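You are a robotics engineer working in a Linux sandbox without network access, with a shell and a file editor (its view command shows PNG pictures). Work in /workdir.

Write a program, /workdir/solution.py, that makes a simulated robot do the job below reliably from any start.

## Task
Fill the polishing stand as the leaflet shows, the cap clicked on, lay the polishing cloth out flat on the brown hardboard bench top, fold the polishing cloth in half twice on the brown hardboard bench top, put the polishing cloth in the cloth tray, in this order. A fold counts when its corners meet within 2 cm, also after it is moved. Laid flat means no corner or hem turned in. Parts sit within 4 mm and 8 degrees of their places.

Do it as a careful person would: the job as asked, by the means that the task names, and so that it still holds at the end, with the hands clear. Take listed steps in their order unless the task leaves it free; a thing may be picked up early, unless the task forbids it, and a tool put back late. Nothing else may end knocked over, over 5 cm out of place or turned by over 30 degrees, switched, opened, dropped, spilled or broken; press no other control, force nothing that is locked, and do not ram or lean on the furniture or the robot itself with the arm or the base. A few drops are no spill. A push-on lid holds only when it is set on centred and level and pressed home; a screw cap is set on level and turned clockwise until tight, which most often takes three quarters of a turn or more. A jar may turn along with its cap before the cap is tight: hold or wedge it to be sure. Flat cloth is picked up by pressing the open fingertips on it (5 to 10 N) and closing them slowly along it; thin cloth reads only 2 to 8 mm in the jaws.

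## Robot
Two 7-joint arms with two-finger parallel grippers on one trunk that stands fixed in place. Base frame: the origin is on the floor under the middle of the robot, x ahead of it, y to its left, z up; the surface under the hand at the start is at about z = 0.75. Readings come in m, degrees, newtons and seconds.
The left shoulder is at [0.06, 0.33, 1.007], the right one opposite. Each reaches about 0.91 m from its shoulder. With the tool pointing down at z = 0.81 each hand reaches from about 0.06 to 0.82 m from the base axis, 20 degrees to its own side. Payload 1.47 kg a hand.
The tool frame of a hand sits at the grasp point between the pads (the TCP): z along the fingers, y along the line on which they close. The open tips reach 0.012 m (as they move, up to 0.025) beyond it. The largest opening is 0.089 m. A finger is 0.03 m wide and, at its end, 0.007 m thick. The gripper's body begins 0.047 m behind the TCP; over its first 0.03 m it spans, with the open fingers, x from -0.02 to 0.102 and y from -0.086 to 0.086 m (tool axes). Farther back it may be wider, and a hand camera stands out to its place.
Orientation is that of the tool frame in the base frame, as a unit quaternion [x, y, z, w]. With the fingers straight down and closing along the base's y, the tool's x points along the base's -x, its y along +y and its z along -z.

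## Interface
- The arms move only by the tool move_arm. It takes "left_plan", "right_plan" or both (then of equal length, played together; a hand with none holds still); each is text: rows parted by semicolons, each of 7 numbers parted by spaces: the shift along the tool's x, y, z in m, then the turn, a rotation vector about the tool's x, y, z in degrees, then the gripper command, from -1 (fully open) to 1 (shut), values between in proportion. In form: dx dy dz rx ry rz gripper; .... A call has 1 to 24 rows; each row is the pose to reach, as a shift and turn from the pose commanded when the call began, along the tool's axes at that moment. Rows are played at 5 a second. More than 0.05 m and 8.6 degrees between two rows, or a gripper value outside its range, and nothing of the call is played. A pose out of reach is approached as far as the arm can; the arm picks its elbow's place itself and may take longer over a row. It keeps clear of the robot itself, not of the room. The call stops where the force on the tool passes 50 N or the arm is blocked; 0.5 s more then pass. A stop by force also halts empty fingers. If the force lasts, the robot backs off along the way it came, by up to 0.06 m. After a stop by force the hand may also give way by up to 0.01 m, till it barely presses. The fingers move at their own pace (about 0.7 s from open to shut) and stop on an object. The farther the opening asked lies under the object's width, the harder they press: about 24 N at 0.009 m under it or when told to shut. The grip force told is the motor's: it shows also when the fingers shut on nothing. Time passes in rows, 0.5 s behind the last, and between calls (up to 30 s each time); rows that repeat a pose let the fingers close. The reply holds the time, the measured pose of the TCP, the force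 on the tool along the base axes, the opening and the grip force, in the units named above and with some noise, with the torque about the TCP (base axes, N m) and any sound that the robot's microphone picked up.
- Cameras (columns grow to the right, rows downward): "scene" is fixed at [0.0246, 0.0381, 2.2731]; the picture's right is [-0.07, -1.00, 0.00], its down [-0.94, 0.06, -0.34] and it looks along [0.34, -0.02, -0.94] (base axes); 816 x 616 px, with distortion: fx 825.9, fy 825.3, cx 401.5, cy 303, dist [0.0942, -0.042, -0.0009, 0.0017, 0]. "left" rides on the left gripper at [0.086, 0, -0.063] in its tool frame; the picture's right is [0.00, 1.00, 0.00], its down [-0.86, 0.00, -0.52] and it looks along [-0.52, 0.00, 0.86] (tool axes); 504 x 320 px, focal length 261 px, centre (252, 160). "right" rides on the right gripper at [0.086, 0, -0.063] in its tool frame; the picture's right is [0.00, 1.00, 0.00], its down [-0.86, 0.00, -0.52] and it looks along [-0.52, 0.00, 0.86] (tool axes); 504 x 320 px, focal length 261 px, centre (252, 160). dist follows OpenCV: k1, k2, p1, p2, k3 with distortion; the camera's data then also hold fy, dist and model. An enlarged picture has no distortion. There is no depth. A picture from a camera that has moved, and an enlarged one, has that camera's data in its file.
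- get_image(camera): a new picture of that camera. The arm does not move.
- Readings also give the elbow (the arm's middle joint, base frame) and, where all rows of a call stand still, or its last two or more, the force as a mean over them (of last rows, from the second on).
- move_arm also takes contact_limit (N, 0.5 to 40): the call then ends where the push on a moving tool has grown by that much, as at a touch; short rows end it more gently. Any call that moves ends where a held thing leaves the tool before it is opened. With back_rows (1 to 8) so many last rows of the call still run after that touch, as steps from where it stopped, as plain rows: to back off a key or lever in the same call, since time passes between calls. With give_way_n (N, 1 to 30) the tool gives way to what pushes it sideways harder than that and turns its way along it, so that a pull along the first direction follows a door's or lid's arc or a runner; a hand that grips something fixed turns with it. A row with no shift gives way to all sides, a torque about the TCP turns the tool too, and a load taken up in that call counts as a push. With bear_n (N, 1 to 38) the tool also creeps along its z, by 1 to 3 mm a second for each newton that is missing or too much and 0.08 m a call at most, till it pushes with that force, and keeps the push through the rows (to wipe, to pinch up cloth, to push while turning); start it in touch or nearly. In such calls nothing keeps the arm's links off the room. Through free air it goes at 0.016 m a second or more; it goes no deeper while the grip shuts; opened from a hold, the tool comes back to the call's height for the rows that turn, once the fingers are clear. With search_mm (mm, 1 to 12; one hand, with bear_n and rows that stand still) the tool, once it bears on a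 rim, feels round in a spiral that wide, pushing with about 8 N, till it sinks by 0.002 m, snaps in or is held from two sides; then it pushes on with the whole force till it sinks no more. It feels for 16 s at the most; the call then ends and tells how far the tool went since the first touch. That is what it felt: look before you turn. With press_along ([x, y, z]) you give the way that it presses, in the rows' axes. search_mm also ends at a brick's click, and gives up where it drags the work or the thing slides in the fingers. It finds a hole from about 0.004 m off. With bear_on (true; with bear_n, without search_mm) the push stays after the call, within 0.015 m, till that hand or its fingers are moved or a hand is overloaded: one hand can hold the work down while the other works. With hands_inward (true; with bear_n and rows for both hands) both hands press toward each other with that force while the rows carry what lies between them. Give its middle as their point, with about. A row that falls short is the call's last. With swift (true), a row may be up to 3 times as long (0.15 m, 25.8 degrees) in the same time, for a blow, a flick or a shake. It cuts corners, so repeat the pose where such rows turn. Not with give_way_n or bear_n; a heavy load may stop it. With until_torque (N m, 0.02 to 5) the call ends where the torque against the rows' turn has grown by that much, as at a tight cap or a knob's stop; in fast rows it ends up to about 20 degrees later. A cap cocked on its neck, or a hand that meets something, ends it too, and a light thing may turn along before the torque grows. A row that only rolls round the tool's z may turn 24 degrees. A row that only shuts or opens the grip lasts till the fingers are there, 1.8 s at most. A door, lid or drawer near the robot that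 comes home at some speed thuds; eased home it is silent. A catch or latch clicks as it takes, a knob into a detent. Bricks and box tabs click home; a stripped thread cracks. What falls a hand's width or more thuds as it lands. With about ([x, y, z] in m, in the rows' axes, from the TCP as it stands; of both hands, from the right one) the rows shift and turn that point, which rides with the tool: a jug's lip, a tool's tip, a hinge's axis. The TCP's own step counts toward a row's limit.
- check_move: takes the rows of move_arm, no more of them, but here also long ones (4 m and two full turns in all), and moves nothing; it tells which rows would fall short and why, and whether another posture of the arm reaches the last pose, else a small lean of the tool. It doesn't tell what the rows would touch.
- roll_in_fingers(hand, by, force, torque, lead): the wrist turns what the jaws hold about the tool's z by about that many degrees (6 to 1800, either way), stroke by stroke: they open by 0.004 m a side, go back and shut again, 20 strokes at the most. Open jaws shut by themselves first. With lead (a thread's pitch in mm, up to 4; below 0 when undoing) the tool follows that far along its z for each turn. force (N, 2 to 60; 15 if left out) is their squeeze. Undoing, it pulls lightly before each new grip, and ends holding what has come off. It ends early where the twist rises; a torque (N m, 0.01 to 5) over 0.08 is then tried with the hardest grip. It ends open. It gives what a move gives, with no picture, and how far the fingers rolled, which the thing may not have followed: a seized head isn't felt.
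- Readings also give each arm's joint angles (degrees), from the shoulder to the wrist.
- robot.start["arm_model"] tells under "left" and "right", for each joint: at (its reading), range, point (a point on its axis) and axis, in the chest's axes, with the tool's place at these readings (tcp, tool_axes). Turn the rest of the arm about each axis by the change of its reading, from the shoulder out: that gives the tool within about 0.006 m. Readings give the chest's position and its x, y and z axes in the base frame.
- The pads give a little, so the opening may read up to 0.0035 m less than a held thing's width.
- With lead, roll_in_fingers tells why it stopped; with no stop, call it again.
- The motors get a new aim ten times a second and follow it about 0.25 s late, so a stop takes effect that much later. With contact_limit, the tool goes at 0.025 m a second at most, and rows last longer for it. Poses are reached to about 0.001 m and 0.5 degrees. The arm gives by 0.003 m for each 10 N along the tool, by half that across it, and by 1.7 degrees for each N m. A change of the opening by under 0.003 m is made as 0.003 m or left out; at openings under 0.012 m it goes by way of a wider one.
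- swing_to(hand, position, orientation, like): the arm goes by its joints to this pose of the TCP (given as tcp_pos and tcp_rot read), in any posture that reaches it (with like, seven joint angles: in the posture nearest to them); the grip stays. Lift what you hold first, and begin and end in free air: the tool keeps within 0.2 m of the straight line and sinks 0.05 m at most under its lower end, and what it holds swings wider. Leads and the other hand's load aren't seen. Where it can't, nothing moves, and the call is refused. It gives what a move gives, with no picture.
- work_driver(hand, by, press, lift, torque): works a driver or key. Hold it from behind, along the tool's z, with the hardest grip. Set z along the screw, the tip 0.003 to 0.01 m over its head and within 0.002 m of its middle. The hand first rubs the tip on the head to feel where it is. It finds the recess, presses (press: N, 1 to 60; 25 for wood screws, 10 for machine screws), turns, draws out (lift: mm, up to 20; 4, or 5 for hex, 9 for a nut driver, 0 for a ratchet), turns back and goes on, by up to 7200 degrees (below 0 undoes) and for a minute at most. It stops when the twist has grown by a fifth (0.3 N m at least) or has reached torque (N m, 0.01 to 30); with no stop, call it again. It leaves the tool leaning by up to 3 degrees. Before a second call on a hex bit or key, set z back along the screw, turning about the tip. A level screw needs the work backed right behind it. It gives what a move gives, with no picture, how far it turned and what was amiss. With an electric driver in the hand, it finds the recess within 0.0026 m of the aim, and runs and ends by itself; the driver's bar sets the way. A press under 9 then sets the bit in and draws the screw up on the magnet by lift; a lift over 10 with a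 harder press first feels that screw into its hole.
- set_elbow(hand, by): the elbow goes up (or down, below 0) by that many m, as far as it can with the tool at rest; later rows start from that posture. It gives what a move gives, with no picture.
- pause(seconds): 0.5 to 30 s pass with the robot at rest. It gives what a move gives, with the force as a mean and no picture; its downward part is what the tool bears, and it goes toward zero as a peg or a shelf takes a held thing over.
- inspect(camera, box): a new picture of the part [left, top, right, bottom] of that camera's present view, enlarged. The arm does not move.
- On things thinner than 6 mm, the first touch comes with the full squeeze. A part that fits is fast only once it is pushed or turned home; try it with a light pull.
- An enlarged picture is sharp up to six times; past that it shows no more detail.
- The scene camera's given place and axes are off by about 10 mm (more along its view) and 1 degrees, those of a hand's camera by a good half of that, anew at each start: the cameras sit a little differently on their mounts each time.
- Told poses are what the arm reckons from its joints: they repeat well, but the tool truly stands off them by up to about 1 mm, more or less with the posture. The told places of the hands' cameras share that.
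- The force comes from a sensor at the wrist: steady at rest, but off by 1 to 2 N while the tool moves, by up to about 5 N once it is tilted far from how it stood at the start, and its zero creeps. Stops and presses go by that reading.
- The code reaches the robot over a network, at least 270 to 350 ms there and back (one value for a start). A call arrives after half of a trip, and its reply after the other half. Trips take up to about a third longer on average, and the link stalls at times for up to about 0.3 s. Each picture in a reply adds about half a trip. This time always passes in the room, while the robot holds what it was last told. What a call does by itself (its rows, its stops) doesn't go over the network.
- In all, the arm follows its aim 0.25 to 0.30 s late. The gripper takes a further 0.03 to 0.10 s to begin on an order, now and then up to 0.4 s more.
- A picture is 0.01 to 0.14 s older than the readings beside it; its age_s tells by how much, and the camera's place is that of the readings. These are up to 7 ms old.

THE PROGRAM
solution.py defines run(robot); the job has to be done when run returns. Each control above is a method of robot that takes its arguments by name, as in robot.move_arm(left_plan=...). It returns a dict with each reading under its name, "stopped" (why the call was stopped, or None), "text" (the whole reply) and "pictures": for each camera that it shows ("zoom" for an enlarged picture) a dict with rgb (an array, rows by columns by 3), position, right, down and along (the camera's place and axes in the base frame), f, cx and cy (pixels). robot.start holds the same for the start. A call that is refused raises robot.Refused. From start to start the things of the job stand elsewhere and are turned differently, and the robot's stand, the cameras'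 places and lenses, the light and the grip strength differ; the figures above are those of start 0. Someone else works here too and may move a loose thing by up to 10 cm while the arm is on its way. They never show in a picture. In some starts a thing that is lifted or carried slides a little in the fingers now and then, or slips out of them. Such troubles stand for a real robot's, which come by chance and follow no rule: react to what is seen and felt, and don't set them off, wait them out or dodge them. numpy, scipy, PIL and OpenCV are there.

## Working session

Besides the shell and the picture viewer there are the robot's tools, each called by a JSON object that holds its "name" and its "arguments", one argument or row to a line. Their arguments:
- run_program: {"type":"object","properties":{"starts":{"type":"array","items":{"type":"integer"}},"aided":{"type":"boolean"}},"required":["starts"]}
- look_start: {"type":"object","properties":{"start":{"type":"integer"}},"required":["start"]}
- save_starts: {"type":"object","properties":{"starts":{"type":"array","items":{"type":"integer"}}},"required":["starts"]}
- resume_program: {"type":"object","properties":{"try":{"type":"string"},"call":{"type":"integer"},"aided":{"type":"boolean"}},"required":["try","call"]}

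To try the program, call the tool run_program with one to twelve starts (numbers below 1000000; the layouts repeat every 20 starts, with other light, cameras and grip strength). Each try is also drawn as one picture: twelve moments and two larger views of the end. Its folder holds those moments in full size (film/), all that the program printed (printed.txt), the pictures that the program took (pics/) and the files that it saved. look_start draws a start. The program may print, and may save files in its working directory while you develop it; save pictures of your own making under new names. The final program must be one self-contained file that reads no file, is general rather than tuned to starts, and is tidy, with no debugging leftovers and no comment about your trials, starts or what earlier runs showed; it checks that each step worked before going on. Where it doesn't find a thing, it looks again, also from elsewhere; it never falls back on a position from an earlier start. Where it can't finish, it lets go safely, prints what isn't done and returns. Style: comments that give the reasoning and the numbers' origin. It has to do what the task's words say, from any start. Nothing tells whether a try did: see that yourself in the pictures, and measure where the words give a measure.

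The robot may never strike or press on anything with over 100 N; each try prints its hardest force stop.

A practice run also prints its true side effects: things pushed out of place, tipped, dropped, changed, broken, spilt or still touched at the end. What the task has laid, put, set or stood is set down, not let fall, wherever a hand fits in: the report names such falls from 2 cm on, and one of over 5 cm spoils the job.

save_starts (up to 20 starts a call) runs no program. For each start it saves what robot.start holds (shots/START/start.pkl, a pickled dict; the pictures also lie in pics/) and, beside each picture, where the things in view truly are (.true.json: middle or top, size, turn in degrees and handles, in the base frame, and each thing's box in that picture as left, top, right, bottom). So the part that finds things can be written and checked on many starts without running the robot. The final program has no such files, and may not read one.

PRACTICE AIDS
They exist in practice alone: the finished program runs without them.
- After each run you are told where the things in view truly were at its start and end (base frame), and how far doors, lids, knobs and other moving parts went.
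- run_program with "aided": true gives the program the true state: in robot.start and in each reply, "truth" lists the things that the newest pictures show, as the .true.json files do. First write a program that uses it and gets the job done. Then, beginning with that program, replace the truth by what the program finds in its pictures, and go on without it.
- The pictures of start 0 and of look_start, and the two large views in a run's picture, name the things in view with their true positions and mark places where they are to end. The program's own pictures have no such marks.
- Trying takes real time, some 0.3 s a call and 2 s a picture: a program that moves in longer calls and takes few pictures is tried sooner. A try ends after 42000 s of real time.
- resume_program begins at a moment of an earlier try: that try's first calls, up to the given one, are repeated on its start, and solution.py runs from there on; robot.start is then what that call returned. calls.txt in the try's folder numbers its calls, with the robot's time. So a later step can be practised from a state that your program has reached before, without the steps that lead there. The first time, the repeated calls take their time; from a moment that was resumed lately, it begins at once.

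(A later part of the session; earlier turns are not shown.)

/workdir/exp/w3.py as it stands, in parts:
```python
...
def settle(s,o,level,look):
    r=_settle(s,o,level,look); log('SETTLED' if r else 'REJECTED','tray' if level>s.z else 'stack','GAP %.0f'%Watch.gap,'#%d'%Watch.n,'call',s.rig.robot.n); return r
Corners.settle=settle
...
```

{"name": "run_program", "arguments": {
  "starts": [153,154,155,156,157,158,159,161,164,166,168,169],
  "aided": true
}}

```text
start 153: the program ran to its end; ended at 2751 s after 1249 calls; force stops 0; side effects: none; picture: runs/104_start153/film.png
truly, at the start (base frame, m): compound bar middle [0.438, 0.307, 0.78], turned -90.0 degrees; compound bar middle [0.347, 0.318, 0.78], turned 100.0 degrees; compound bar middle [0.322, 0.478, 0.78], turned 45.0 degrees; compound bar middle [0.292, 0.403, 0.78], turned -77.0 degrees; felt wheel middle [0.413, 0.559, 0.76], turned -140.0 degrees; felt wheel middle [0.359, 0.641, 0.76], turned 60.0 degrees; felt wheel middle [0.368, 0.38, 0.76], turned 15.0 degrees; felt wheel middle [0.281, 0.314, 0.76], turned 156.0 degrees; alloy polish middle [0.41, 0.486, 0.795], turned -91.0 degrees; polish cap middle [0.366, 0.22, 0.758], turned -41.0 degrees; polishing cloth middle [0.433, 0.028, 0.766], its own corners [[0.536, 0.059, 0.751], [0.513, -0.034, 0.751], [0.443, -0.087, 0.751], [0.288, 0.041, 0.751]], 34% lying open; brown hardboard bench top top [0.6, 0.06, 0.75], turned -90.0 degrees; polish tray top [0.465, -0.278, 0.754], turned -63.0 degrees; cloth tray middle [0.465, -0.278, 0.765], turned -63.0 degrees; polishing stand middle [0.535, 0.395, 0.769], turned -90.0 degrees
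truly, at the end (base frame, m): compound bar middle [0.571, 0.487, 0.788], turned -92.0 degrees; compound bar middle [0.569, 0.444, 0.788], turned 178.0 degrees; compound bar middle [0.569, 0.402, 0.788], turned 89.0 degrees; compound bar middle [0.567, 0.361, 0.788], turned -2.0 degrees; felt wheel middle [0.5, 0.318, 0.768], turned -134.0 degrees; felt wheel middle [0.503, 0.425, 0.768], turned 13.0 degrees; felt wheel middle [0.501, 0.371, 0.768], turned 56.0 degrees; felt wheel middle [0.504, 0.479, 0.768], turned 168.0 degrees; alloy polish middle [0.565, 0.311, 0.803], turned -175.0 degrees; polish cap middle [0.565, 0.311, 0.844], turned 116.0 degrees; polishing cloth middle [0.461, -0.272, 0.759], its own corners [[0.476, -0.179, 0.768], [0.478, -0.174, 0.757], [0.474, -0.173, 0.757], [0.477, -0.168, 0.755]], 27% lying open; brown hardboard bench top top [0.6, 0.06, 0.75], turned -90.0 degrees; polish tray top [0.465, -0.278, 0.754], turned -63.0 degrees; polishing stand middle [0.537, 0.398, 0.769], turned -92.0 degrees; cloth tray middle [0.465, -0.278, 0.765], turned -63.0 degrees

start 154: the program ran to its end; ended at 3002 s after 1369 calls; force stops 0; side effects: none; picture: runs/104_start154/film.png
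truly, at the start (base frame, m): compound bar middle [0.483, 0.456, 0.78], turned 9.0 degrees; compound bar middle [0.408, 0.452, 0.78], turned 157.0 degrees; compound bar middle [0.314, 0.564, 0.78], turned -60.0 degrees; compound bar middle [0.482, 0.386, 0.78], turned -170.0 degrees; felt wheel middle [0.572, 0.162, 0.76], turned -57.0 degrees; felt wheel middle [0.342, 0.12, 0.76], turned -87.0 degrees; felt wheel middle [0.34, 0.391, 0.76], turned -102.0 degrees; felt wheel middle [0.429, 0.249, 0.76], turned 16.0 degrees; alloy polish middle [0.432, 0.349, 0.795], turned -85.0 degrees; polish cap middle [0.439, 0.187, 0.758], turned -88.0 degrees; polishing cloth middle [0.52, 0.007, 0.768], its own corners [[0.615, 0.067, 0.751], [0.624, -0.048, 0.751], [0.53, -0.135, 0.751], [0.375, 0.064, 0.751]], 39% lying open; brown hardboard bench top top [0.65, 0.01, 0.75], turned -90.0 degrees; polish tray top [0.59, -0.394, 0.754], turned -63.0 degrees; polishing stand middle [0.585, 0.345, 0.769], turned -90.0 degrees
truly, at the end (base frame, m): compound bar middle [0.621, 0.436, 0.788], turned -2.0 degrees; compound bar middle [0.62, 0.393, 0.788], turned -91.0 degrees; compound bar middle [0.618, 0.35, 0.788], turned -2.0 degrees; compound bar middle [0.617, 0.309, 0.788], turned 88.0 degrees; felt wheel middle [0.551, 0.32, 0.768], turned -41.0 degrees; felt wheel middle [0.552, 0.374, 0.768], turned -173.0 degrees; felt wheel middle [0.55, 0.265, 0.768], turned -89.0 degrees; felt wheel middle [0.554, 0.428, 0.768], turned 59.0 degrees; alloy polish middle [0.614, 0.26, 0.803], turned -155.0 degrees; polish cap middle [0.614, 0.26, 0.844], turned -57.0 degrees; polishing cloth middle [0.482, 0.013, 0.755], its own corners [[0.329, -0.126, 0.751], [0.619, -0.13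, 0.751], [0.65, 0.084, 0.759], [0.397, 0.145, 0.772]], 76% lying open; brown hardboard bench top top [0.65, 0.01, 0.75], turned -90.0 degrees; polish tray top [0.59, -0.394, 0.754], turned -63.0 degrees; cloth tray middle [0.59, -0.394, 0.765], turned -63.0 degrees; polishing stand middle [0.586, 0.346, 0.769], turned -92.0 degrees

start 155: the program ran to its end; ended at 2755 s after 1252 calls; force stops 0; side effects: none; picture: runs/104_start155/film.png
truly, at the start (base frame, m): compound bar middle [0.279, 0.45, 0.78], turned -176.0 degrees; compound bar middle [0.435, 0.383, 0.78], turned 17.0 degrees; compound bar middle [0.312, 0.347, 0.78], turned -71.0 degrees; compound bar middle [0.426, 0.254, 0.78], turned -132.0 degrees; felt wheel middle [0.504, 0.512, 0.76], turned 179.0 degrees; felt wheel middle [0.558, 0.113, 0.76], turned -154.0 degrees; felt wheel middle [0.317, 0.272, 0.76], turned -82.0 degrees; felt wheel middle [0.37, 0.379, 0.76], turned -164.0 degrees; alloy polish middle [0.31, 0.12, 0.795], turned 35.0 degrees; polish cap middle [0.439, 0.565, 0.758], turned -136.0 degrees; polishing cloth middle [0.486, -0.035, 0.77], its own corners [[0.562, 0.034, 0.751], [0.602, -0.061, 0.751], [0.501, -0.171, 0.771], [0.363, 0.015, 0.751]], 36% lying open; brown hardboard bench top top [0.6, 0.01, 0.75], turned -90.0 degrees; polish tray top [0.538, -0.281, 0.754], turned -70.0 degrees; polishing stand middle [0.535, 0.345, 0.769], turned -90.0 degrees; leaflet middle [0.763, 0.248, 0.883], turned -88.0 degrees; cloth tray middle [0.538, -0.281, 0.765], turned -70.0 degrees
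truly, at the end (base frame, m): compound bar middle [0.567, 0.433, 0.788], turned 179.0 degrees; compound bar middle [0.567, 0.392, 0.788], turned 89.0 degrees; compound bar middle [0.567, 0.349, 0.788], turned 89.0 degrees; compound bar middle [0.566, 0.308, 0.788], turned 179.0 degrees; felt wheel middle [0.499, 0.318, 0.768], turned 35.0 degrees; felt wheel middle [0.498, 0.265, 0.768], turned 80.0 degrees; felt wheel middle [0.502, 0.426, 0.768], turned -48.0 degrees; felt wheel middle [0.501, 0.372, 0.768], turned -179.0 degrees; alloy polish middle [0.563, 0.258, 0.803], turned 19.0 degrees; polish cap middle [0.563, 0.258, 0.844], turned -165.0 degrees; polishing cloth middle [0.527, -0.272, 0.759], its own corners [[0.565, -0.178, 0.758], [0.567, -0.181, 0.765], [0.564, -0.181, 0.772], [0.562, -0.176, 0.755]], 26% lying open; brown hardboard bench top top [0.6, 0.01, 0.75], turned -90.0 degrees; polish tray top [0.538, -0.281, 0.754], turned -70.0 degrees; polishing stand middle [0.534, 0.345, 0.769], turned -91.0 degrees; cloth tray middle [0.538, -0.281, 0.765], turned -70.0 degrees

start 156: the program ran to its end; ended at 3227 s after 1384 calls; force stops 0; side effects: none; picture: runs/104_start156/film.png
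truly, at the start (base frame, m): compound bar middle [0.287, 0.412, 0.78], turned -179.0 degrees; compound bar middle [0.412, 0.471, 0.78], turned 129.0 degrees; compound bar middle [0.386, 0.231, 0.78], turned 140.0 degrees; compound bar middle [0.311, 0.5, 0.78], turned -69.0 degrees; felt wheel middle [0.466, 0.653, 0.76], turned 145.0 degrees; felt wheel middle [0.344, 0.404, 0.76], turned 27.0 degrees; felt wheel middle [0.42, 0.322, 0.76], turned 64.0 degrees; felt wheel middle [0.332, 0.656, 0.76], turned 108.0 degrees; alloy polish middle [0.426, 0.394, 0.795], turned -75.0 degrees; polish cap middle [0.27, 0.665, 0.758], turned -103.0 degrees; polishing cloth middle [0.484, 0.128, 0.768], its own corners [[0.564, 0.2, 0.751], [0.577, 0.057, 0.751], [0.53, 0.036, 0.753], [0.334, 0.179, 0.751]], 35% lying open; brown hardboard bench top top [0.6, 0.16, 0.75], turned -90.0 degrees; polish tray top [0.396, -0.139, 0.754], turned -82.0 degrees; cloth tray middle [0.396, -0.139, 0.765], turned -82.0 degrees
truly, at the end (base frame, m): compound bar middle [0.574, 0.589, 0.788], turned 176.0 degrees; compound bar middle [0.57, 0.546, 0.788], turned 176.0 degrees; compound bar middle [0.568, 0.504, 0.788], turned -93.0 degrees; compound bar middle [0.564, 0.462, 0.788], turned -4.0 degrees; felt wheel middle [0.506, 0.583, 0.768], turned 101.0 degrees; felt wheel middle [0.498, 0.476, 0.768], turned -54.0 degrees; felt wheel middle [0.495, 0.421, 0.768], turned 160.0 degrees; felt wheel middle [0.503, 0.529, 0.768], turned 69.0 degrees; alloy polish middle [0.559, 0.413, 0.803], turned -24.0 degrees; polish cap middle [0.559, 0.413, 0.844], turned 147.0 degrees; polishing cloth middle [0.396, -0.154, 0.759], its own corners [[0.451, -0.064, 0.757], [0.455, -0.065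, 0.757], [0.452, -0.076, 0.761], [0.453, -0.066, 0.758]], 26% lying open; brown hardboard bench top top [0.6, 0.16, 0.75], turned -90.0 degrees; polish tray top [0.393, -0.167, 0.754], turned -86.0 degrees; polishing stand middle [0.535, 0.5, 0.769], turned -94.0 degrees; cloth tray middle [0.393, -0.167, 0.765], turned -86.0 degrees

start 157: the program ran to its end; ended at 3026 s after 1301 calls; force stops 0; side effects: none; picture: runs/104_start157/film.png
truly, at the start (base frame, m): compound bar middle [0.586, 0.358, 0.78], turned -7.0 degrees; compound bar middle [0.41, 0.544, 0.78], turned 149.0 degrees; compound bar middle [0.568, 0.488, 0.78], turned 112.0 degrees; compound bar middle [0.531, 0.309, 0.78], turned -156.0 degrees; felt wheel middle [0.439, 0.435, 0.76], turned 137.0 degrees; felt wheel middle [0.614, 0.226, 0.76], turned -83.0 degrees; felt wheel middle [0.403, 0.179, 0.76], turned 118.0 degrees; felt wheel middle [0.518, 0.185, 0.76], turned 65.0 degrees; alloy polish middle [0.508, 0.408, 0.795], turned -85.0 degrees; polish cap middle [0.561, 0.595, 0.758], turned -78.0 degrees; polishing cloth middle [0.585, 0.097, 0.772], its own corners [[0.683, 0.113, 0.751], [0.63, 0.017, 0.751], [0.592, 0.004, 0.751], [0.459, 0.14, 0.751]], 28% lying open; brown hardboard bench top top [0.75, 0.06, 0.75], turned -90.0 degrees; polish tray top [0.706, -0.192, 0.754], turned -96.0 degrees; cloth tray middle [0.706, -0.192, 0.765], turned -96.0 degrees
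truly, at the end (base frame, m): compound bar middle [0.722, 0.49, 0.788], turned -2.0 degrees; compound bar middle [0.718, 0.448, 0.788], turned 178.0 degrees; compound bar middle [0.717, 0.405, 0.788], turned 178.0 degrees; compound bar middle [0.715, 0.364, 0.788], turned -92.0 degrees; felt wheel middle [0.648, 0.321, 0.768], turned -65.0 degrees; felt wheel middle [0.65, 0.374, 0.768], turned -31.0 degrees; felt wheel middle [0.652, 0.428, 0.768], turned 147.0 degrees; felt wheel middle [0.654, 0.483, 0.768], turned 61.0 degrees; alloy polish middle [0.712, 0.313, 0.803], turned -150.0 degrees; polish cap middle [0.712, 0.313, 0.844], turned -106.0 degrees; polishing cloth middle [0.707, -0.18, 0.759], its own corners [[0.661, -0.088, 0.757], [0.659, -0.088, 0.755], [0.654, -0.097, 0.765], [0.654, -0.092, 0.757]], 26% lying open; brown hardboard bench top top [0.75, 0.06, 0.75], turned -90.0 degrees; polish tray top [0.706, -0.192, 0.754], turned -96.0 degrees

start 158: the program ran to its end; ended at 3006 s after 1250 calls; force stops 0; side effects: none; picture: runs/104_start158/film.png
truly, at the start (base frame, m): compound bar middle [0.443, 0.394, 0.78], turned 17.0 degrees; compound bar middle [0.586, 0.325, 0.78], turned -77.0 degrees; compound bar middle [0.474, 0.611, 0.78], turned -174.0 degrees; compound bar middle [0.512, 0.411, 0.78], turned 166.0 degrees; felt wheel middle [0.442, 0.526, 0.76], turned 58.0 degrees; felt wheel middle [0.499, 0.347, 0.76], turned 169.0 degrees; felt wheel middle [0.424, 0.323, 0.76], turned -26.0 degrees; felt wheel middle [0.603, 0.251, 0.76], turned 153.0 degrees; alloy polish middle [0.66, 0.639, 0.795], turned -6.0 degrees; polish cap middle [0.41, 0.228, 0.758], turned 149.0 degrees; polishing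 cloth middle [0.672, 0.131, 0.772], its own corners [[0.751, 0.197, 0.751], [0.739, 0.067, 0.751], [0.703, 0.014, 0.751], [0.519, 0.185, 0.751]], 34% lying open; brown hardboard bench top top [0.75, 0.11, 0.75], turned -90.0 degrees; polish tray top [0.574, -0.254, 0.754], turned -95.0 degrees; cloth tray middle [0.574, -0.254, 0.765], turned -95.0 degrees
truly, at the end (base frame, m): compound bar middle [0.714, 0.53, 0.788], turned 91.0 degrees; compound bar middle [0.716, 0.489, 0.788], turned 1.0 degrees; compound bar middle [0.716, 0.447, 0.788], turned -88.0 degrees; compound bar middle [0.718, 0.404, 0.788], turned -89.0 degrees; felt wheel middle [0.653, 0.358, 0.768], turned 77.0 degrees; felt wheel middle [0.649, 0.467, 0.768], turned 169.0 degrees; felt wheel middle [0.65, 0.521, 0.768], turned -29.0 degrees; felt wheel middle [0.651, 0.412, 0.768], turned 115.0 degrees; alloy polish middle [0.718, 0.355, 0.803], turned 28.0 degrees; polish cap middle [0.718, 0.355, 0.844], turned 162.0 degrees; polishing cloth middle [0.568, 0.063, 0.754], its own corners [[0.523, 0.072, 0.753], [0.391, 0.167, 0.751], [0.689, 0.229, 0.759], [0.739, -0.072, 0.752]], 82% lying open; brown hardboard bench top top [0.75, 0.11, 0.75], turned -90.0 degrees; polish tray top [0.574, -0.254, 0.754], turned -95.0 degrees; cloth tray middle [0.574, -0.254, 0.765], turned -95.0 degrees; polishing stand middle [0.685, 0.44, 0.769], turned -89.0 degrees

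start 159: the program ran to its end; ended at 2504 s after 1114 calls; force stops 0; side effects: none; picture: runs/104_start159/film.png
truly, at the start (base frame, m): compound bar middle [0.55, 0.543, 0.78], turned -8.0 degrees; compound bar middle [0.305, 0.213, 0.78], turned 46.0 degrees; compound bar middle [0.398, 0.193, 0.78], turned 40.0 degrees; compound bar middle [0.274, 0.264, 0.78], turned 65.0 degrees; felt wheel middle [0.405, 0.256, 0.76], turned 162.0 degrees; felt wheel middle [0.378, 0.542, 0.76], turned -130.0 degrees; felt wheel middle [0.274, 0.461, 0.76], turned 86.0 degrees; felt wheel middle [0.409, 0.353, 0.76], turned -154.0 degrees; alloy polish middle [0.343, 0.454, 0.795], turned -44.0 degrees; polish cap middle [0.323, 0.337, 0.758], turned -80.0 degrees; polishing cloth middle [0.443, 0.037, 0.77], its own corners [[0.526, 0.095, 0.751], [0.534, -0.018, 0.751], [0.471, -0.085, 0.751], [0.29, 0.097, 0.751]], 39% lying open; brown hardboard bench top top [0.6, 0.06, 0.75], turned -90.0 degrees; polish tray top [0.471, -0.352, 0.754], turned -75.0 degrees; cloth tray middle [0.471, -0.352, 0.765], turned -75.0 degrees
truly, at the end (base frame, m): compound bar middle [0.566, 0.487, 0.788], turned -90.0 degrees; compound bar middle [0.566, 0.445, 0.788], turned 180.0 degrees; compound bar middle [0.567, 0.403, 0.788], turned -180.0 degrees; compound bar middle [0.566, 0.361, 0.788], turned -180.0 degrees; felt wheel middle [0.5, 0.424, 0.768], turned -179.0 degrees; felt wheel middle [0.501, 0.478, 0.768], turned -154.0 degrees; felt wheel middle [0.5, 0.316, 0.768], turned -10.0 degrees; felt wheel middle [0.5, 0.37, 0.768], turned -120.0 degrees; alloy polish middle [0.565, 0.312, 0.803], turned -129.0 degrees; polish cap middle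 [0.565, 0.312, 0.844], turned -75.0 degrees; polishing cloth middle [0.475, -0.342, 0.759], its own corners [[0.523, -0.261, 0.764], [0.527, -0.247, 0.759], [0.525, -0.245, 0.761], [0.514, -0.276, 0.758]], 27% lying open; brown hardboard bench top top [0.6, 0.06, 0.75], turned -90.0 degrees; polish tray top [0.471, -0.352, 0.754], turned -75.0 degrees; cloth tray middle [0.471, -0.352, 0.765], turned -75.0 degrees; polishing stand middle [0.535, 0.397, 0.769], turned -90.0 degrees

start 161: the program ran to its end; ended at 2963 s after 1286 calls; force stops 0; side effects: none; picture: runs/104_start161/film.png
truly, at the start (base frame, m): compound bar middle [0.376, 0.166, 0.78], turned -146.0 degrees; compound bar middle [0.352, 0.261, 0.78], turned -15.0 degrees; compound bar middle [0.415, 0.364, 0.78], turned 7.0 degrees; compound bar middle [0.334, 0.339, 0.78], turned -82.0 degrees; felt wheel middle [0.334, 0.4, 0.76], turned 29.0 degrees; felt wheel middle [0.576, 0.568, 0.76], turned -122.0 degrees; felt wheel middle [0.481, 0.323, 0.76], turned -30.0 degrees; felt wheel middle [0.473, 0.439, 0.76], turned 69.0 degrees; alloy polish middle [0.477, 0.153, 0.795], turned 115.0 degrees; polish cap middle [0.325, 0.131, 0.758], turned 166.0 degrees; polishing cloth middle [0.536, 0.006, 0.769], its own corners [[0.611, 0.093, 0.751], [0.608, -0.05, 0.751], [0.563, -0.114, 0.751], [0.379, 0.035, 0.751]], 36% lying open; brown hardboard bench top top [0.65, 0.01, 0.75], turned -90.0 degrees; polish tray top [0.428, -0.293, 0.754], turned -99.0 degrees; cloth tray middle [0.428, -0.293, 0.765], turned -99.0 degrees; polishing stand middle [0.585, 0.345, 0.769], turned -90.0 degrees
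truly, at the end (base frame, m): compound bar middle [0.615, 0.437, 0.788], turned 180.0 degrees; compound bar middle [0.616, 0.395, 0.788], turned 90.0 degrees; compound bar middle [0.616, 0.354, 0.788], turned 90.0 degrees; compound bar middle [0.616, 0.312, 0.788], turned 180.0 degrees; felt wheel middle [0.549, 0.266, 0.768], turned 65.0 degrees; felt wheel middle [0.549, 0.428, 0.768], turned -131.0 degrees; felt wheel middle [0.55, 0.375, 0.768], turned -29.0 degrees; felt wheel middle [0.549, 0.32, 0.768], turned 93.0 degrees; alloy polish middle [0.614, 0.261, 0.803], turned 83.0 degrees; polish cap middle [0.614, 0.261, 0.844], turned 174.0 degrees; polishing cloth middle [0.516, 0.034, 0.751], its own corners [[0.363, -0.127, 0.751], [0.361, 0.179, 0.77], [0.67, 0.196, 0.754], [0.673, -0.116, 0.762]], 100% lying open; brown hardboard bench top top [0.65, 0.01, 0.75], turned -90.0 degrees; polish tray top [0.429, -0.293, 0.754], turned -99.0 degrees; cloth tray middle [0.429, -0.293, 0.765], turned -99.0 degrees; polishing stand middle [0.584, 0.347, 0.769], turned -90.0 degrees

start 164: the program ran to its end; ended at 2905 s after 1307 calls; force stops 0; side effects: none; picture: runs/104_start164/film.png
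truly, at the start (base frame, m): compound bar middle [0.535, 0.431, 0.78], turned 11.0 degrees; compound bar middle [0.511, 0.178, 0.78], turned 107.0 degrees; compound bar middle [0.482, 0.462, 0.78], turned 161.0 degrees; compound bar middle [0.547, 0.593, 0.78], turned 132.0 degrees; felt wheel middle [0.382, 0.402, 0.76], turned -179.0 degrees; felt wheel middle [0.622, 0.232, 0.76], turned 112.0 degrees; felt wheel middle [0.452, 0.255, 0.76], turned -80.0 degrees; felt wheel middle [0.378, 0.173, 0.76], turned 38.0 degrees; alloy polish middle [0.353, 0.624, 0.795], turned -27.0 degrees; polish cap middle [0.43, 0.508, 0.758], turned 141.0 degrees; polishing cloth middle [0.555, 0.031, 0.765], its own corners [[0.668, 0.053, 0.751], [0.664, -0.047, 0.751], [0.544, -0.092, 0.756], [0.413, 0.08, 0.751]], 38% lying open; brown hardboard bench top top [0.7, 0.06, 0.75], turned -90.0 degrees; polish tray top [0.619, -0.285, 0.754], turned -111.0 degrees; cloth tray middle [0.619, -0.285, 0.765], turned -111.0 degrees
truly, at the end (base frame, m): compound bar middle [0.67, 0.483, 0.788], turned 0.0 degrees; compound bar middle [0.669, 0.441, 0.788], turned -90.0 degrees; compound bar middle [0.669, 0.399, 0.788], turned -90.0 degrees; compound bar middle [0.667, 0.359, 0.788], turned 179.0 degrees; felt wheel middle [0.601, 0.367, 0.768], turned 33.0 degrees; felt wheel middle [0.602, 0.314, 0.768], turned 77.0 degrees; felt wheel middle [0.602, 0.475, 0.768], turned -48.0 degrees; felt wheel middle [0.602, 0.421, 0.768], turned 41.0 degrees; alloy polish middle [0.666, 0.308, 0.803], turned -132.0 degrees; polish cap middle [0.666, 0.308, 0.844], turned 123.0 degrees; polishing cloth middle [0.617, -0.26, 0.759], its own corners [[0.583, -0.172, 0.772], [0.58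, -0.164, 0.756], [0.576, -0.163, 0.758], [0.578, -0.17, 0.76]], 26% lying open; brown hardboard bench top top [0.7, 0.06, 0.75], turned -90.0 degrees; polish tray top [0.619, -0.285, 0.754], turned -111.0 degrees; polishing stand middle [0.636, 0.394, 0.769], turned -90.0 degrees; cloth tray middle [0.619, -0.285, 0.765], turned -111.0 degrees

start 166: the program ran to its end; ended at 2786 s after 1167 calls; force stops 0; side effects: none; picture: runs/104_start166/film.png
truly, at the start (base frame, m): compound bar middle [0.348, 0.623, 0.78], turned -122.0 degrees; compound bar middle [0.427, 0.589, 0.78], turned 112.0 degrees; compound bar middle [0.408, 0.483, 0.78], turned 10.0 degrees; compound bar middle [0.413, 0.437, 0.78], turned 6.0 degrees; felt wheel middle [0.525, 0.611, 0.76], turned -13.0 degrees; felt wheel middle [0.499, 0.687, 0.76], turned 5.0 degrees; felt wheel middle [0.485, 0.492, 0.76], turned -177.0 degrees; felt wheel middle [0.451, 0.374, 0.76], turned -154.0 degrees; alloy polish middle [0.36, 0.356, 0.795], turned 46.0 degrees; polish cap middle [0.655, 0.755, 0.758], turned 175.0 degrees; polishing cloth middle [0.516, 0.191, 0.768], its own corners [[0.612, 0.216, 0.756], [0.615, 0.12, 0.751], [0.533, 0.084, 0.751], [0.367, 0.232, 0.751]], 34% lying open; brown hardboard bench top top [0.7, 0.21, 0.75], turned -90.0 degrees; polish tray top [0.621, -0.076, 0.754], turned -86.0 degrees; cloth tray middle [0.621, -0.076, 0.765], turned -86.0 degrees; polishing stand middle [0.635, 0.545, 0.769], turned -90.0 degrees
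truly, at the end (base frame, m): compound bar middle [0.672, 0.636, 0.788], turned 179.0 degrees; compound bar middle [0.671, 0.593, 0.788], turned 179.0 degrees; compound bar middle [0.67, 0.551, 0.788], turned -1.0 degrees; compound bar middle [0.669, 0.508, 0.788], turned 89.0 degrees; felt wheel middle [0.603, 0.519, 0.768], turned 2.0 degrees; felt wheel middle [0.601, 0.465, 0.768], turned 54.0 degrees; felt wheel middle [0.604, 0.573, 0.768], turned 163.0 degrees; felt wheel middle [0.605, 0.627, 0.768], turned -138.0 degrees; alloy polish middle [0.665, 0.46, 0.803], turned 93.0 degrees; polish cap middle [0.665, 0.46, 0.844], turned 124.0 degrees; polishing cloth middle [0.372, 0.243, 0.771], its own corners [[0.402, 0.279, 0.751], [0.458, 0.259, 0.761], [0.358, 0.2, 0.751], [0.452, 0.265, 0.751]], 15% lying open; brown hardboard bench top top [0.7, 0.21, 0.75], turned -90.0 degrees; polish tray top [0.621, -0.076, 0.754], turned -86.0 degrees; polishing stand middle [0.638, 0.546, 0.769], turned -91.0 degrees

start 168: the program ran to its end; ended at 2542 s after 1129 calls; force stops 0; side effects: none; picture: runs/104_start168/film.png
truly, at the start (base frame, m): compound bar middle [0.407, 0.577, 0.78], turned -81.0 degrees; compound bar middle [0.487, 0.552, 0.78], turned 59.0 degrees; compound bar middle [0.435, 0.62, 0.78], turned 92.0 degrees; compound bar middle [0.397, 0.401, 0.78], turned -20.0 degrees; felt wheel middle [0.393, 0.299, 0.76], turned -91.0 degrees; felt wheel middle [0.611, 0.309, 0.76], turned 108.0 degrees; felt wheel middle [0.53, 0.635, 0.76], turned -146.0 degrees; felt wheel middle [0.496, 0.415, 0.76], turned 5.0 degrees; alloy polish middle [0.521, 0.774, 0.795], turned 166.0 degrees; polish cap middle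 [0.497, 0.486, 0.758], turned -84.0 degrees; polishing cloth middle [0.531, 0.24, 0.773], its own corners [[0.626, 0.276, 0.751], [0.586, 0.175, 0.751], [0.517, 0.133, 0.751], [0.406, 0.276, 0.751]], 29% lying open; brown hardboard bench top top [0.7, 0.21, 0.75], turned -90.0 degrees; polish tray top [0.46, -0.071, 0.754], turned -92.0 degrees; cloth tray middle [0.46, -0.071, 0.765], turned -92.0 degrees; polishing stand middle [0.635, 0.545, 0.769], turned -90.0 degrees
truly, at the end (base frame, m): compound bar middle [0.668, 0.634, 0.788], turned -90.0 degrees; compound bar middle [0.668, 0.593, 0.788], turned 91.0 degrees; compound bar middle [0.667, 0.55, 0.788], turned -180.0 degrees; compound bar middle [0.668, 0.508, 0.788], turned 90.0 degrees; felt wheel middle [0.602, 0.572, 0.768], turned -97.0 degrees; felt wheel middle [0.602, 0.517, 0.768], turned -136.0 degrees; felt wheel middle [0.602, 0.625, 0.768], turned 37.0 degrees; alloy polish middle [0.666, 0.459, 0.803], turned -178.0 degrees; polish cap middle [0.666, 0.459, 0.844], turned -84.0 degrees; polishing cloth middle [0.466, -0.104, 0.759], its own corners [[0.532, -0.028, 0.757], [0.532, -0.028, 0.76], [0.534, -0.029, 0.763], [0.536, -0.024, 0.755]], 25% lying open; brown hardboard bench top top [0.7, 0.21, 0.75], turned -90.0 degrees; polish tray top [0.463, -0.103, 0.754], turned -90.0 degrees; polishing stand middle [0.636, 0.545, 0.769], turned -90.0 degrees

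start 169: the program ran to its end; ended at 2476 s after 1057 calls; force stops 0; side effects: none; picture: runs/104_start169/film.png
truly, at the start (base frame, m): compound bar middle [0.46, 0.356, 0.78], turned -104.0 degrees; compound bar middle [0.46, 0.477, 0.78], turned -99.0 degrees; compound bar middle [0.506, 0.641, 0.78], turned -2.0 degrees; compound bar middle [0.496, 0.572, 0.78], turned -88.0 degrees; felt wheel middle [0.31, 0.32, 0.76], turned 52.0 degrees; felt wheel middle [0.36, 0.219, 0.76], turned 109.0 degrees; felt wheel middle [0.413, 0.553, 0.76], turned 13.0 degrees; felt wheel middle [0.418, 0.653, 0.76], turned 35.0 degrees; alloy polish middle [0.36, 0.406, 0.795], turned -174.0 degrees; polish cap middle [0.621, 0.308, 0.758], turned -57.0 degrees; polishing cloth middle [0.459, 0.151, 0.768], its own corners [[0.523, 0.228, 0.751], [0.534, 0.099, 0.751], [0.503, 0.04, 0.756], [0.3, 0.167, 0.751]], 38% lying open; brown hardboard bench top top [0.65, 0.16, 0.75], turned -90.0 degrees; polish tray top [0.474, -0.081, 0.754], turned -88.0 degrees; cloth tray middle [0.474, -0.081, 0.765], turned -88.0 degrees; polishing stand middle [0.585, 0.495, 0.769], turned -90.0 degrees
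truly, at the end (base frame, m): compound bar middle [0.622, 0.588, 0.788], turned -92.0 degrees; compound bar middle [0.62, 0.546, 0.788], turned -92.0 degrees; compound bar middle [0.619, 0.502, 0.788], turned 88.0 degrees; compound bar middle [0.617, 0.46, 0.788], turned -1.0 degrees; felt wheel middle [0.55, 0.419, 0.768], turned -26.0 degrees; felt wheel middle [0.554, 0.526, 0.768], turned 102.0 degrees; felt wheel middle [0.551, 0.472, 0.768], turned 22.0 degrees; felt wheel middle [0.555, 0.581, 0.768], turned 23.0 degrees; alloy polish middle [0.615, 0.411, 0.803], turned -130.0 degrees; polish cap middle [0.615, 0.411, 0.844], turned 9.0 degrees; polishing cloth middle [0.479, -0.109, 0.759], its own corners [[0.533, -0.02, 0.758], [0.537, -0.022, 0.755], [0.534, -0.03, 0.762], [0.538, -0.021, 0.759]], 26% lying open; brown hardboard bench top top [0.65, 0.16, 0.75], turned -90.0 degrees; polish tray top [0.479, -0.119, 0.754], turned -83.0 degrees; polishing stand middle [0.587, 0.498, 0.769], turned -92.0 degrees
```

```bash
cd /workdir; for d in runs/104_start*; do echo "== ${d##*start} $(grep -E '^(FILLED|FLAT|SETTLED|REJECTED|DONE|SPOILED|end|[A-Za-z]*Error|Trouble|Late)|pinch w|top tip' $d/log.txt | sed 's/ call [0-9]*//; s/^ *//; s/SETTLED/ok/; s/REJECTED/REJ/; s/top tip/tip/; s/pinch w/w/' | tr '\n' '|')"; done
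```

```text
== 153 FILLED t=666 r=12|FLAT t=912 skew 11.5|w 7.8|tip 27|tip 5|ok stack GAP 16 #11|tip 9|ok tray GAP 19 #13|DONE t=1206 r=29 GAP 18|SPOILED even True|FLAT t=1829 skew 5.6|w 8.5|tip 15|ok stack GAP 15 #33|tip 11|ok tray GAP 14 #35|DONE t=2089 r=59 GAP 11|SPOILED even True|FLAT t=2437 skew 4.5|w 8.5|tip 16|ok stack GAP 14 #47|tip 16|ok tray GAP 14 #49|DONE t=2686 r=79 GAP 13|SPOILED even False|end 4 2750.4 cpu 141 real 80|
== 154 FILLED t=428 r=9|FLAT t=522 skew -0.3|w 8.0|tip 2|ok stack GAP 10 #5|tip 4|ok tray GAP 12 #7|DONE t=766 r=19 GAP 12|SPOILED even True|FLAT t=1123 skew 1.2|w 6.5|tip 12|ok stack GAP 14 #20|tip 5|ok tray GAP 14 #22|DONE t=1371 r=43 GAP 15|SPOILED even True|FLAT t=1820 skew 9.0|w 8.0|tip 13|REJ stack GAP 29 #37|FLAT t=2529 skew 14.1|FLAT t=2590 skew 9.1|w 8.0|tip 23|tip 26|tip 9|REJ stack GAP 45 #62|end 1 3002.3 cpu 146 real 96|
== 155 FILLED t=509 r=10|FLAT t=671 skew 7.2|w 7.2|tip 7|ok stack GAP 9 #7|tip 8|ok tray GAP 8 #9|DONE t=923 r=25 GAP 8|SPOILED even True|FLAT t=1577 skew -6.6|w 7.5|tip 28|tip 26|tip 23|REJ stack GAP 24 #32|FLAT t=2424 skew -12.8|w 7.2|tip 22|tip 10|ok stack GAP 16 #55|tip 15|ok tray GAP 17 #57|DONE t=2690 r=88 GAP 15|SPOILED even True|end 4 2754.7 cpu 144 real 90|
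== 156 FILLED t=514 r=11|FLAT t=1136 skew 8.8|w 8.3|tip 12|ok stack GAP 17 #20|tip 12|ok tray GAP 12 #22|DONE t=1442 r=42 GAP 11|SPOILED even True|FLAT t=1878 skew 0.6|w 8.3|tip 5|ok stack GAP 8 #37|tip 5|ok tray GAP 7 #39|DONE t=2165 r=65 GAP 7|SPOILED even False|FLAT t=2962 skew 1.3|w 8.0|tip 9|ok stack GAP 10 #64|tip 4|ok tray GAP 13 #66|DONE t=3219 r=95 GAP 13|end 4 3226.9 cpu 212 real 95|
== 157 FILLED t=547 r=13|FLAT t=1209 skew -3.5|w 8.5|tip 16|ok stack GAP 17 #19|tip 11|ok tray GAP 18 #21|DONE t=1459 r=46 GAP 19|SPOILED even True|FLAT t=1775 skew 2.2|w 7.2|tip 18|REJ stack GAP 22 #34|FLAT t=2713 skew -9.3|w 8.1|tip 20|tip 10|ok stack GAP 72 #60|tip 9|ok tray GAP 15 #62|DONE t=3018 r=97 GAP 14|end 4 3025.6 cpu 218 real 97|
== 158 FILLED t=506 r=9|FLAT t=1568 skew -11.3|w 8.4|tip 28|tip 27|tip 26|REJ stack GAP 30 #34|FLAT t=2195 skew 7.0|w 8.7|tip 10|REJ stack GAP 23 #52|end 1 3006.3 cpu 231 real 95|
== 159 FILLED t=489 r=9|FLAT t=822 skew 2.5|w 7.3|tip 14|ok stack GAP 14 #12|REJ tray GAP 12 #14|FLAT t=1629 skew 8.9|w 8.4|tip 9|ok stack GAP 13 #32|tip 5|ok tray GAP 12 #34|DONE t=1890 r=61 GAP 12|SPOILED even False|FLAT t=2185 skew 11.4|w 7.6|tip 15|ok stack GAP 16 #45|tip 6|ok tray GAP 14 #47|DONE t=2438 r=78 GAP 15|SPOILED even False|end 4 2503.9 cpu 118 real 80|
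== 161 FILLED t=504 r=10|FLAT t=892 skew 1.8|w 10.7|FLAT t=1083 skew -3.6|w 7.1|tip 36|tip 4|ok stack GAP 14 #19|tip 7|ok tray GAP 15 #21|DONE t=1364 r=38 GAP 15|SPOILED even True|FLAT t=1784 skew -3.6|w 7.1|tip 9|ok stack GAP 12 #35|tip 10|ok tray GAP 8 #37|DONE t=2042 r=64 GAP 7|SPOILED even True|end 1 2963.1 cpu 159 real 95|
== 164 FILLED t=523 r=9|FLAT t=991 skew -5.2|w 8.2|tip 4|ok stack GAP 8 #15|tip 13|ok tray GAP 7 #17|DONE t=1256 r=35 GAP 5|SPOILED even True|FLAT t=1598 skew 11.0|w 5.5|FLAT t=1866 skew 1.9|w 8.2|tip 19|tip 37|tip 12|ok stack GAP 13 #38|tip 10|ok tray GAP 11 #40|DONE t=2192 r=66 GAP 13|SPOILED even False|FLAT t=2577 skew 7.1|w 7.4|tip 17|ok stack GAP 16 #53|tip 14|ok tray GAP 14 #55|DONE t=2839 r=87 GAP 12|SPOILED even False|end 4 2904.5 cpu 168 real 90|
== 166 FILLED t=508 r=10|FLAT t=1398 skew -1.4|w 7.7|tip 14|ok stack GAP 17 #27|tip 13|ok tray GAP 14 #29|DONE t=1656 r=51 GAP 13|SPOILED even True|end 1 2786.3 cpu 216 real 95|
== 168 FILLED t=561 r=11|FLAT t=1084 skew 0.0|w 4.3|FLAT t=1702 skew -4.5|w 8.4|tip 10|ok stack GAP 13 #33|tip 11|ok tray GAP 11 #35|DONE t=1968 r=58 GAP 11|SPOILED even True|FLAT t=2198 skew 0.5|w 7.9|tip 13|ok stack GAP 12 #44|tip 13|ok tray GAP 12 #46|DONE t=2464 r=74 GAP 11|SPOILED even True|end 4 2542.0 cpu 178 real 76|
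== 169 FILLED t=784 r=15|FLAT t=1039 skew -6.4|w 7.5|tip 14|ok stack GAP 18 #11|tip 13|ok tray GAP 13 #13|DONE t=1391 r=38 GAP 14|SPOILED even True|FLAT t=2101 skew 10.0|w 8.1|tip 13|ok stack GAP 12 #35|tip 10|ok tray GAP 10 #37|DONE t=2399 r=73 GAP 9|SPOILED even True|end 4 2475.9 cpu 193 real 76|
```

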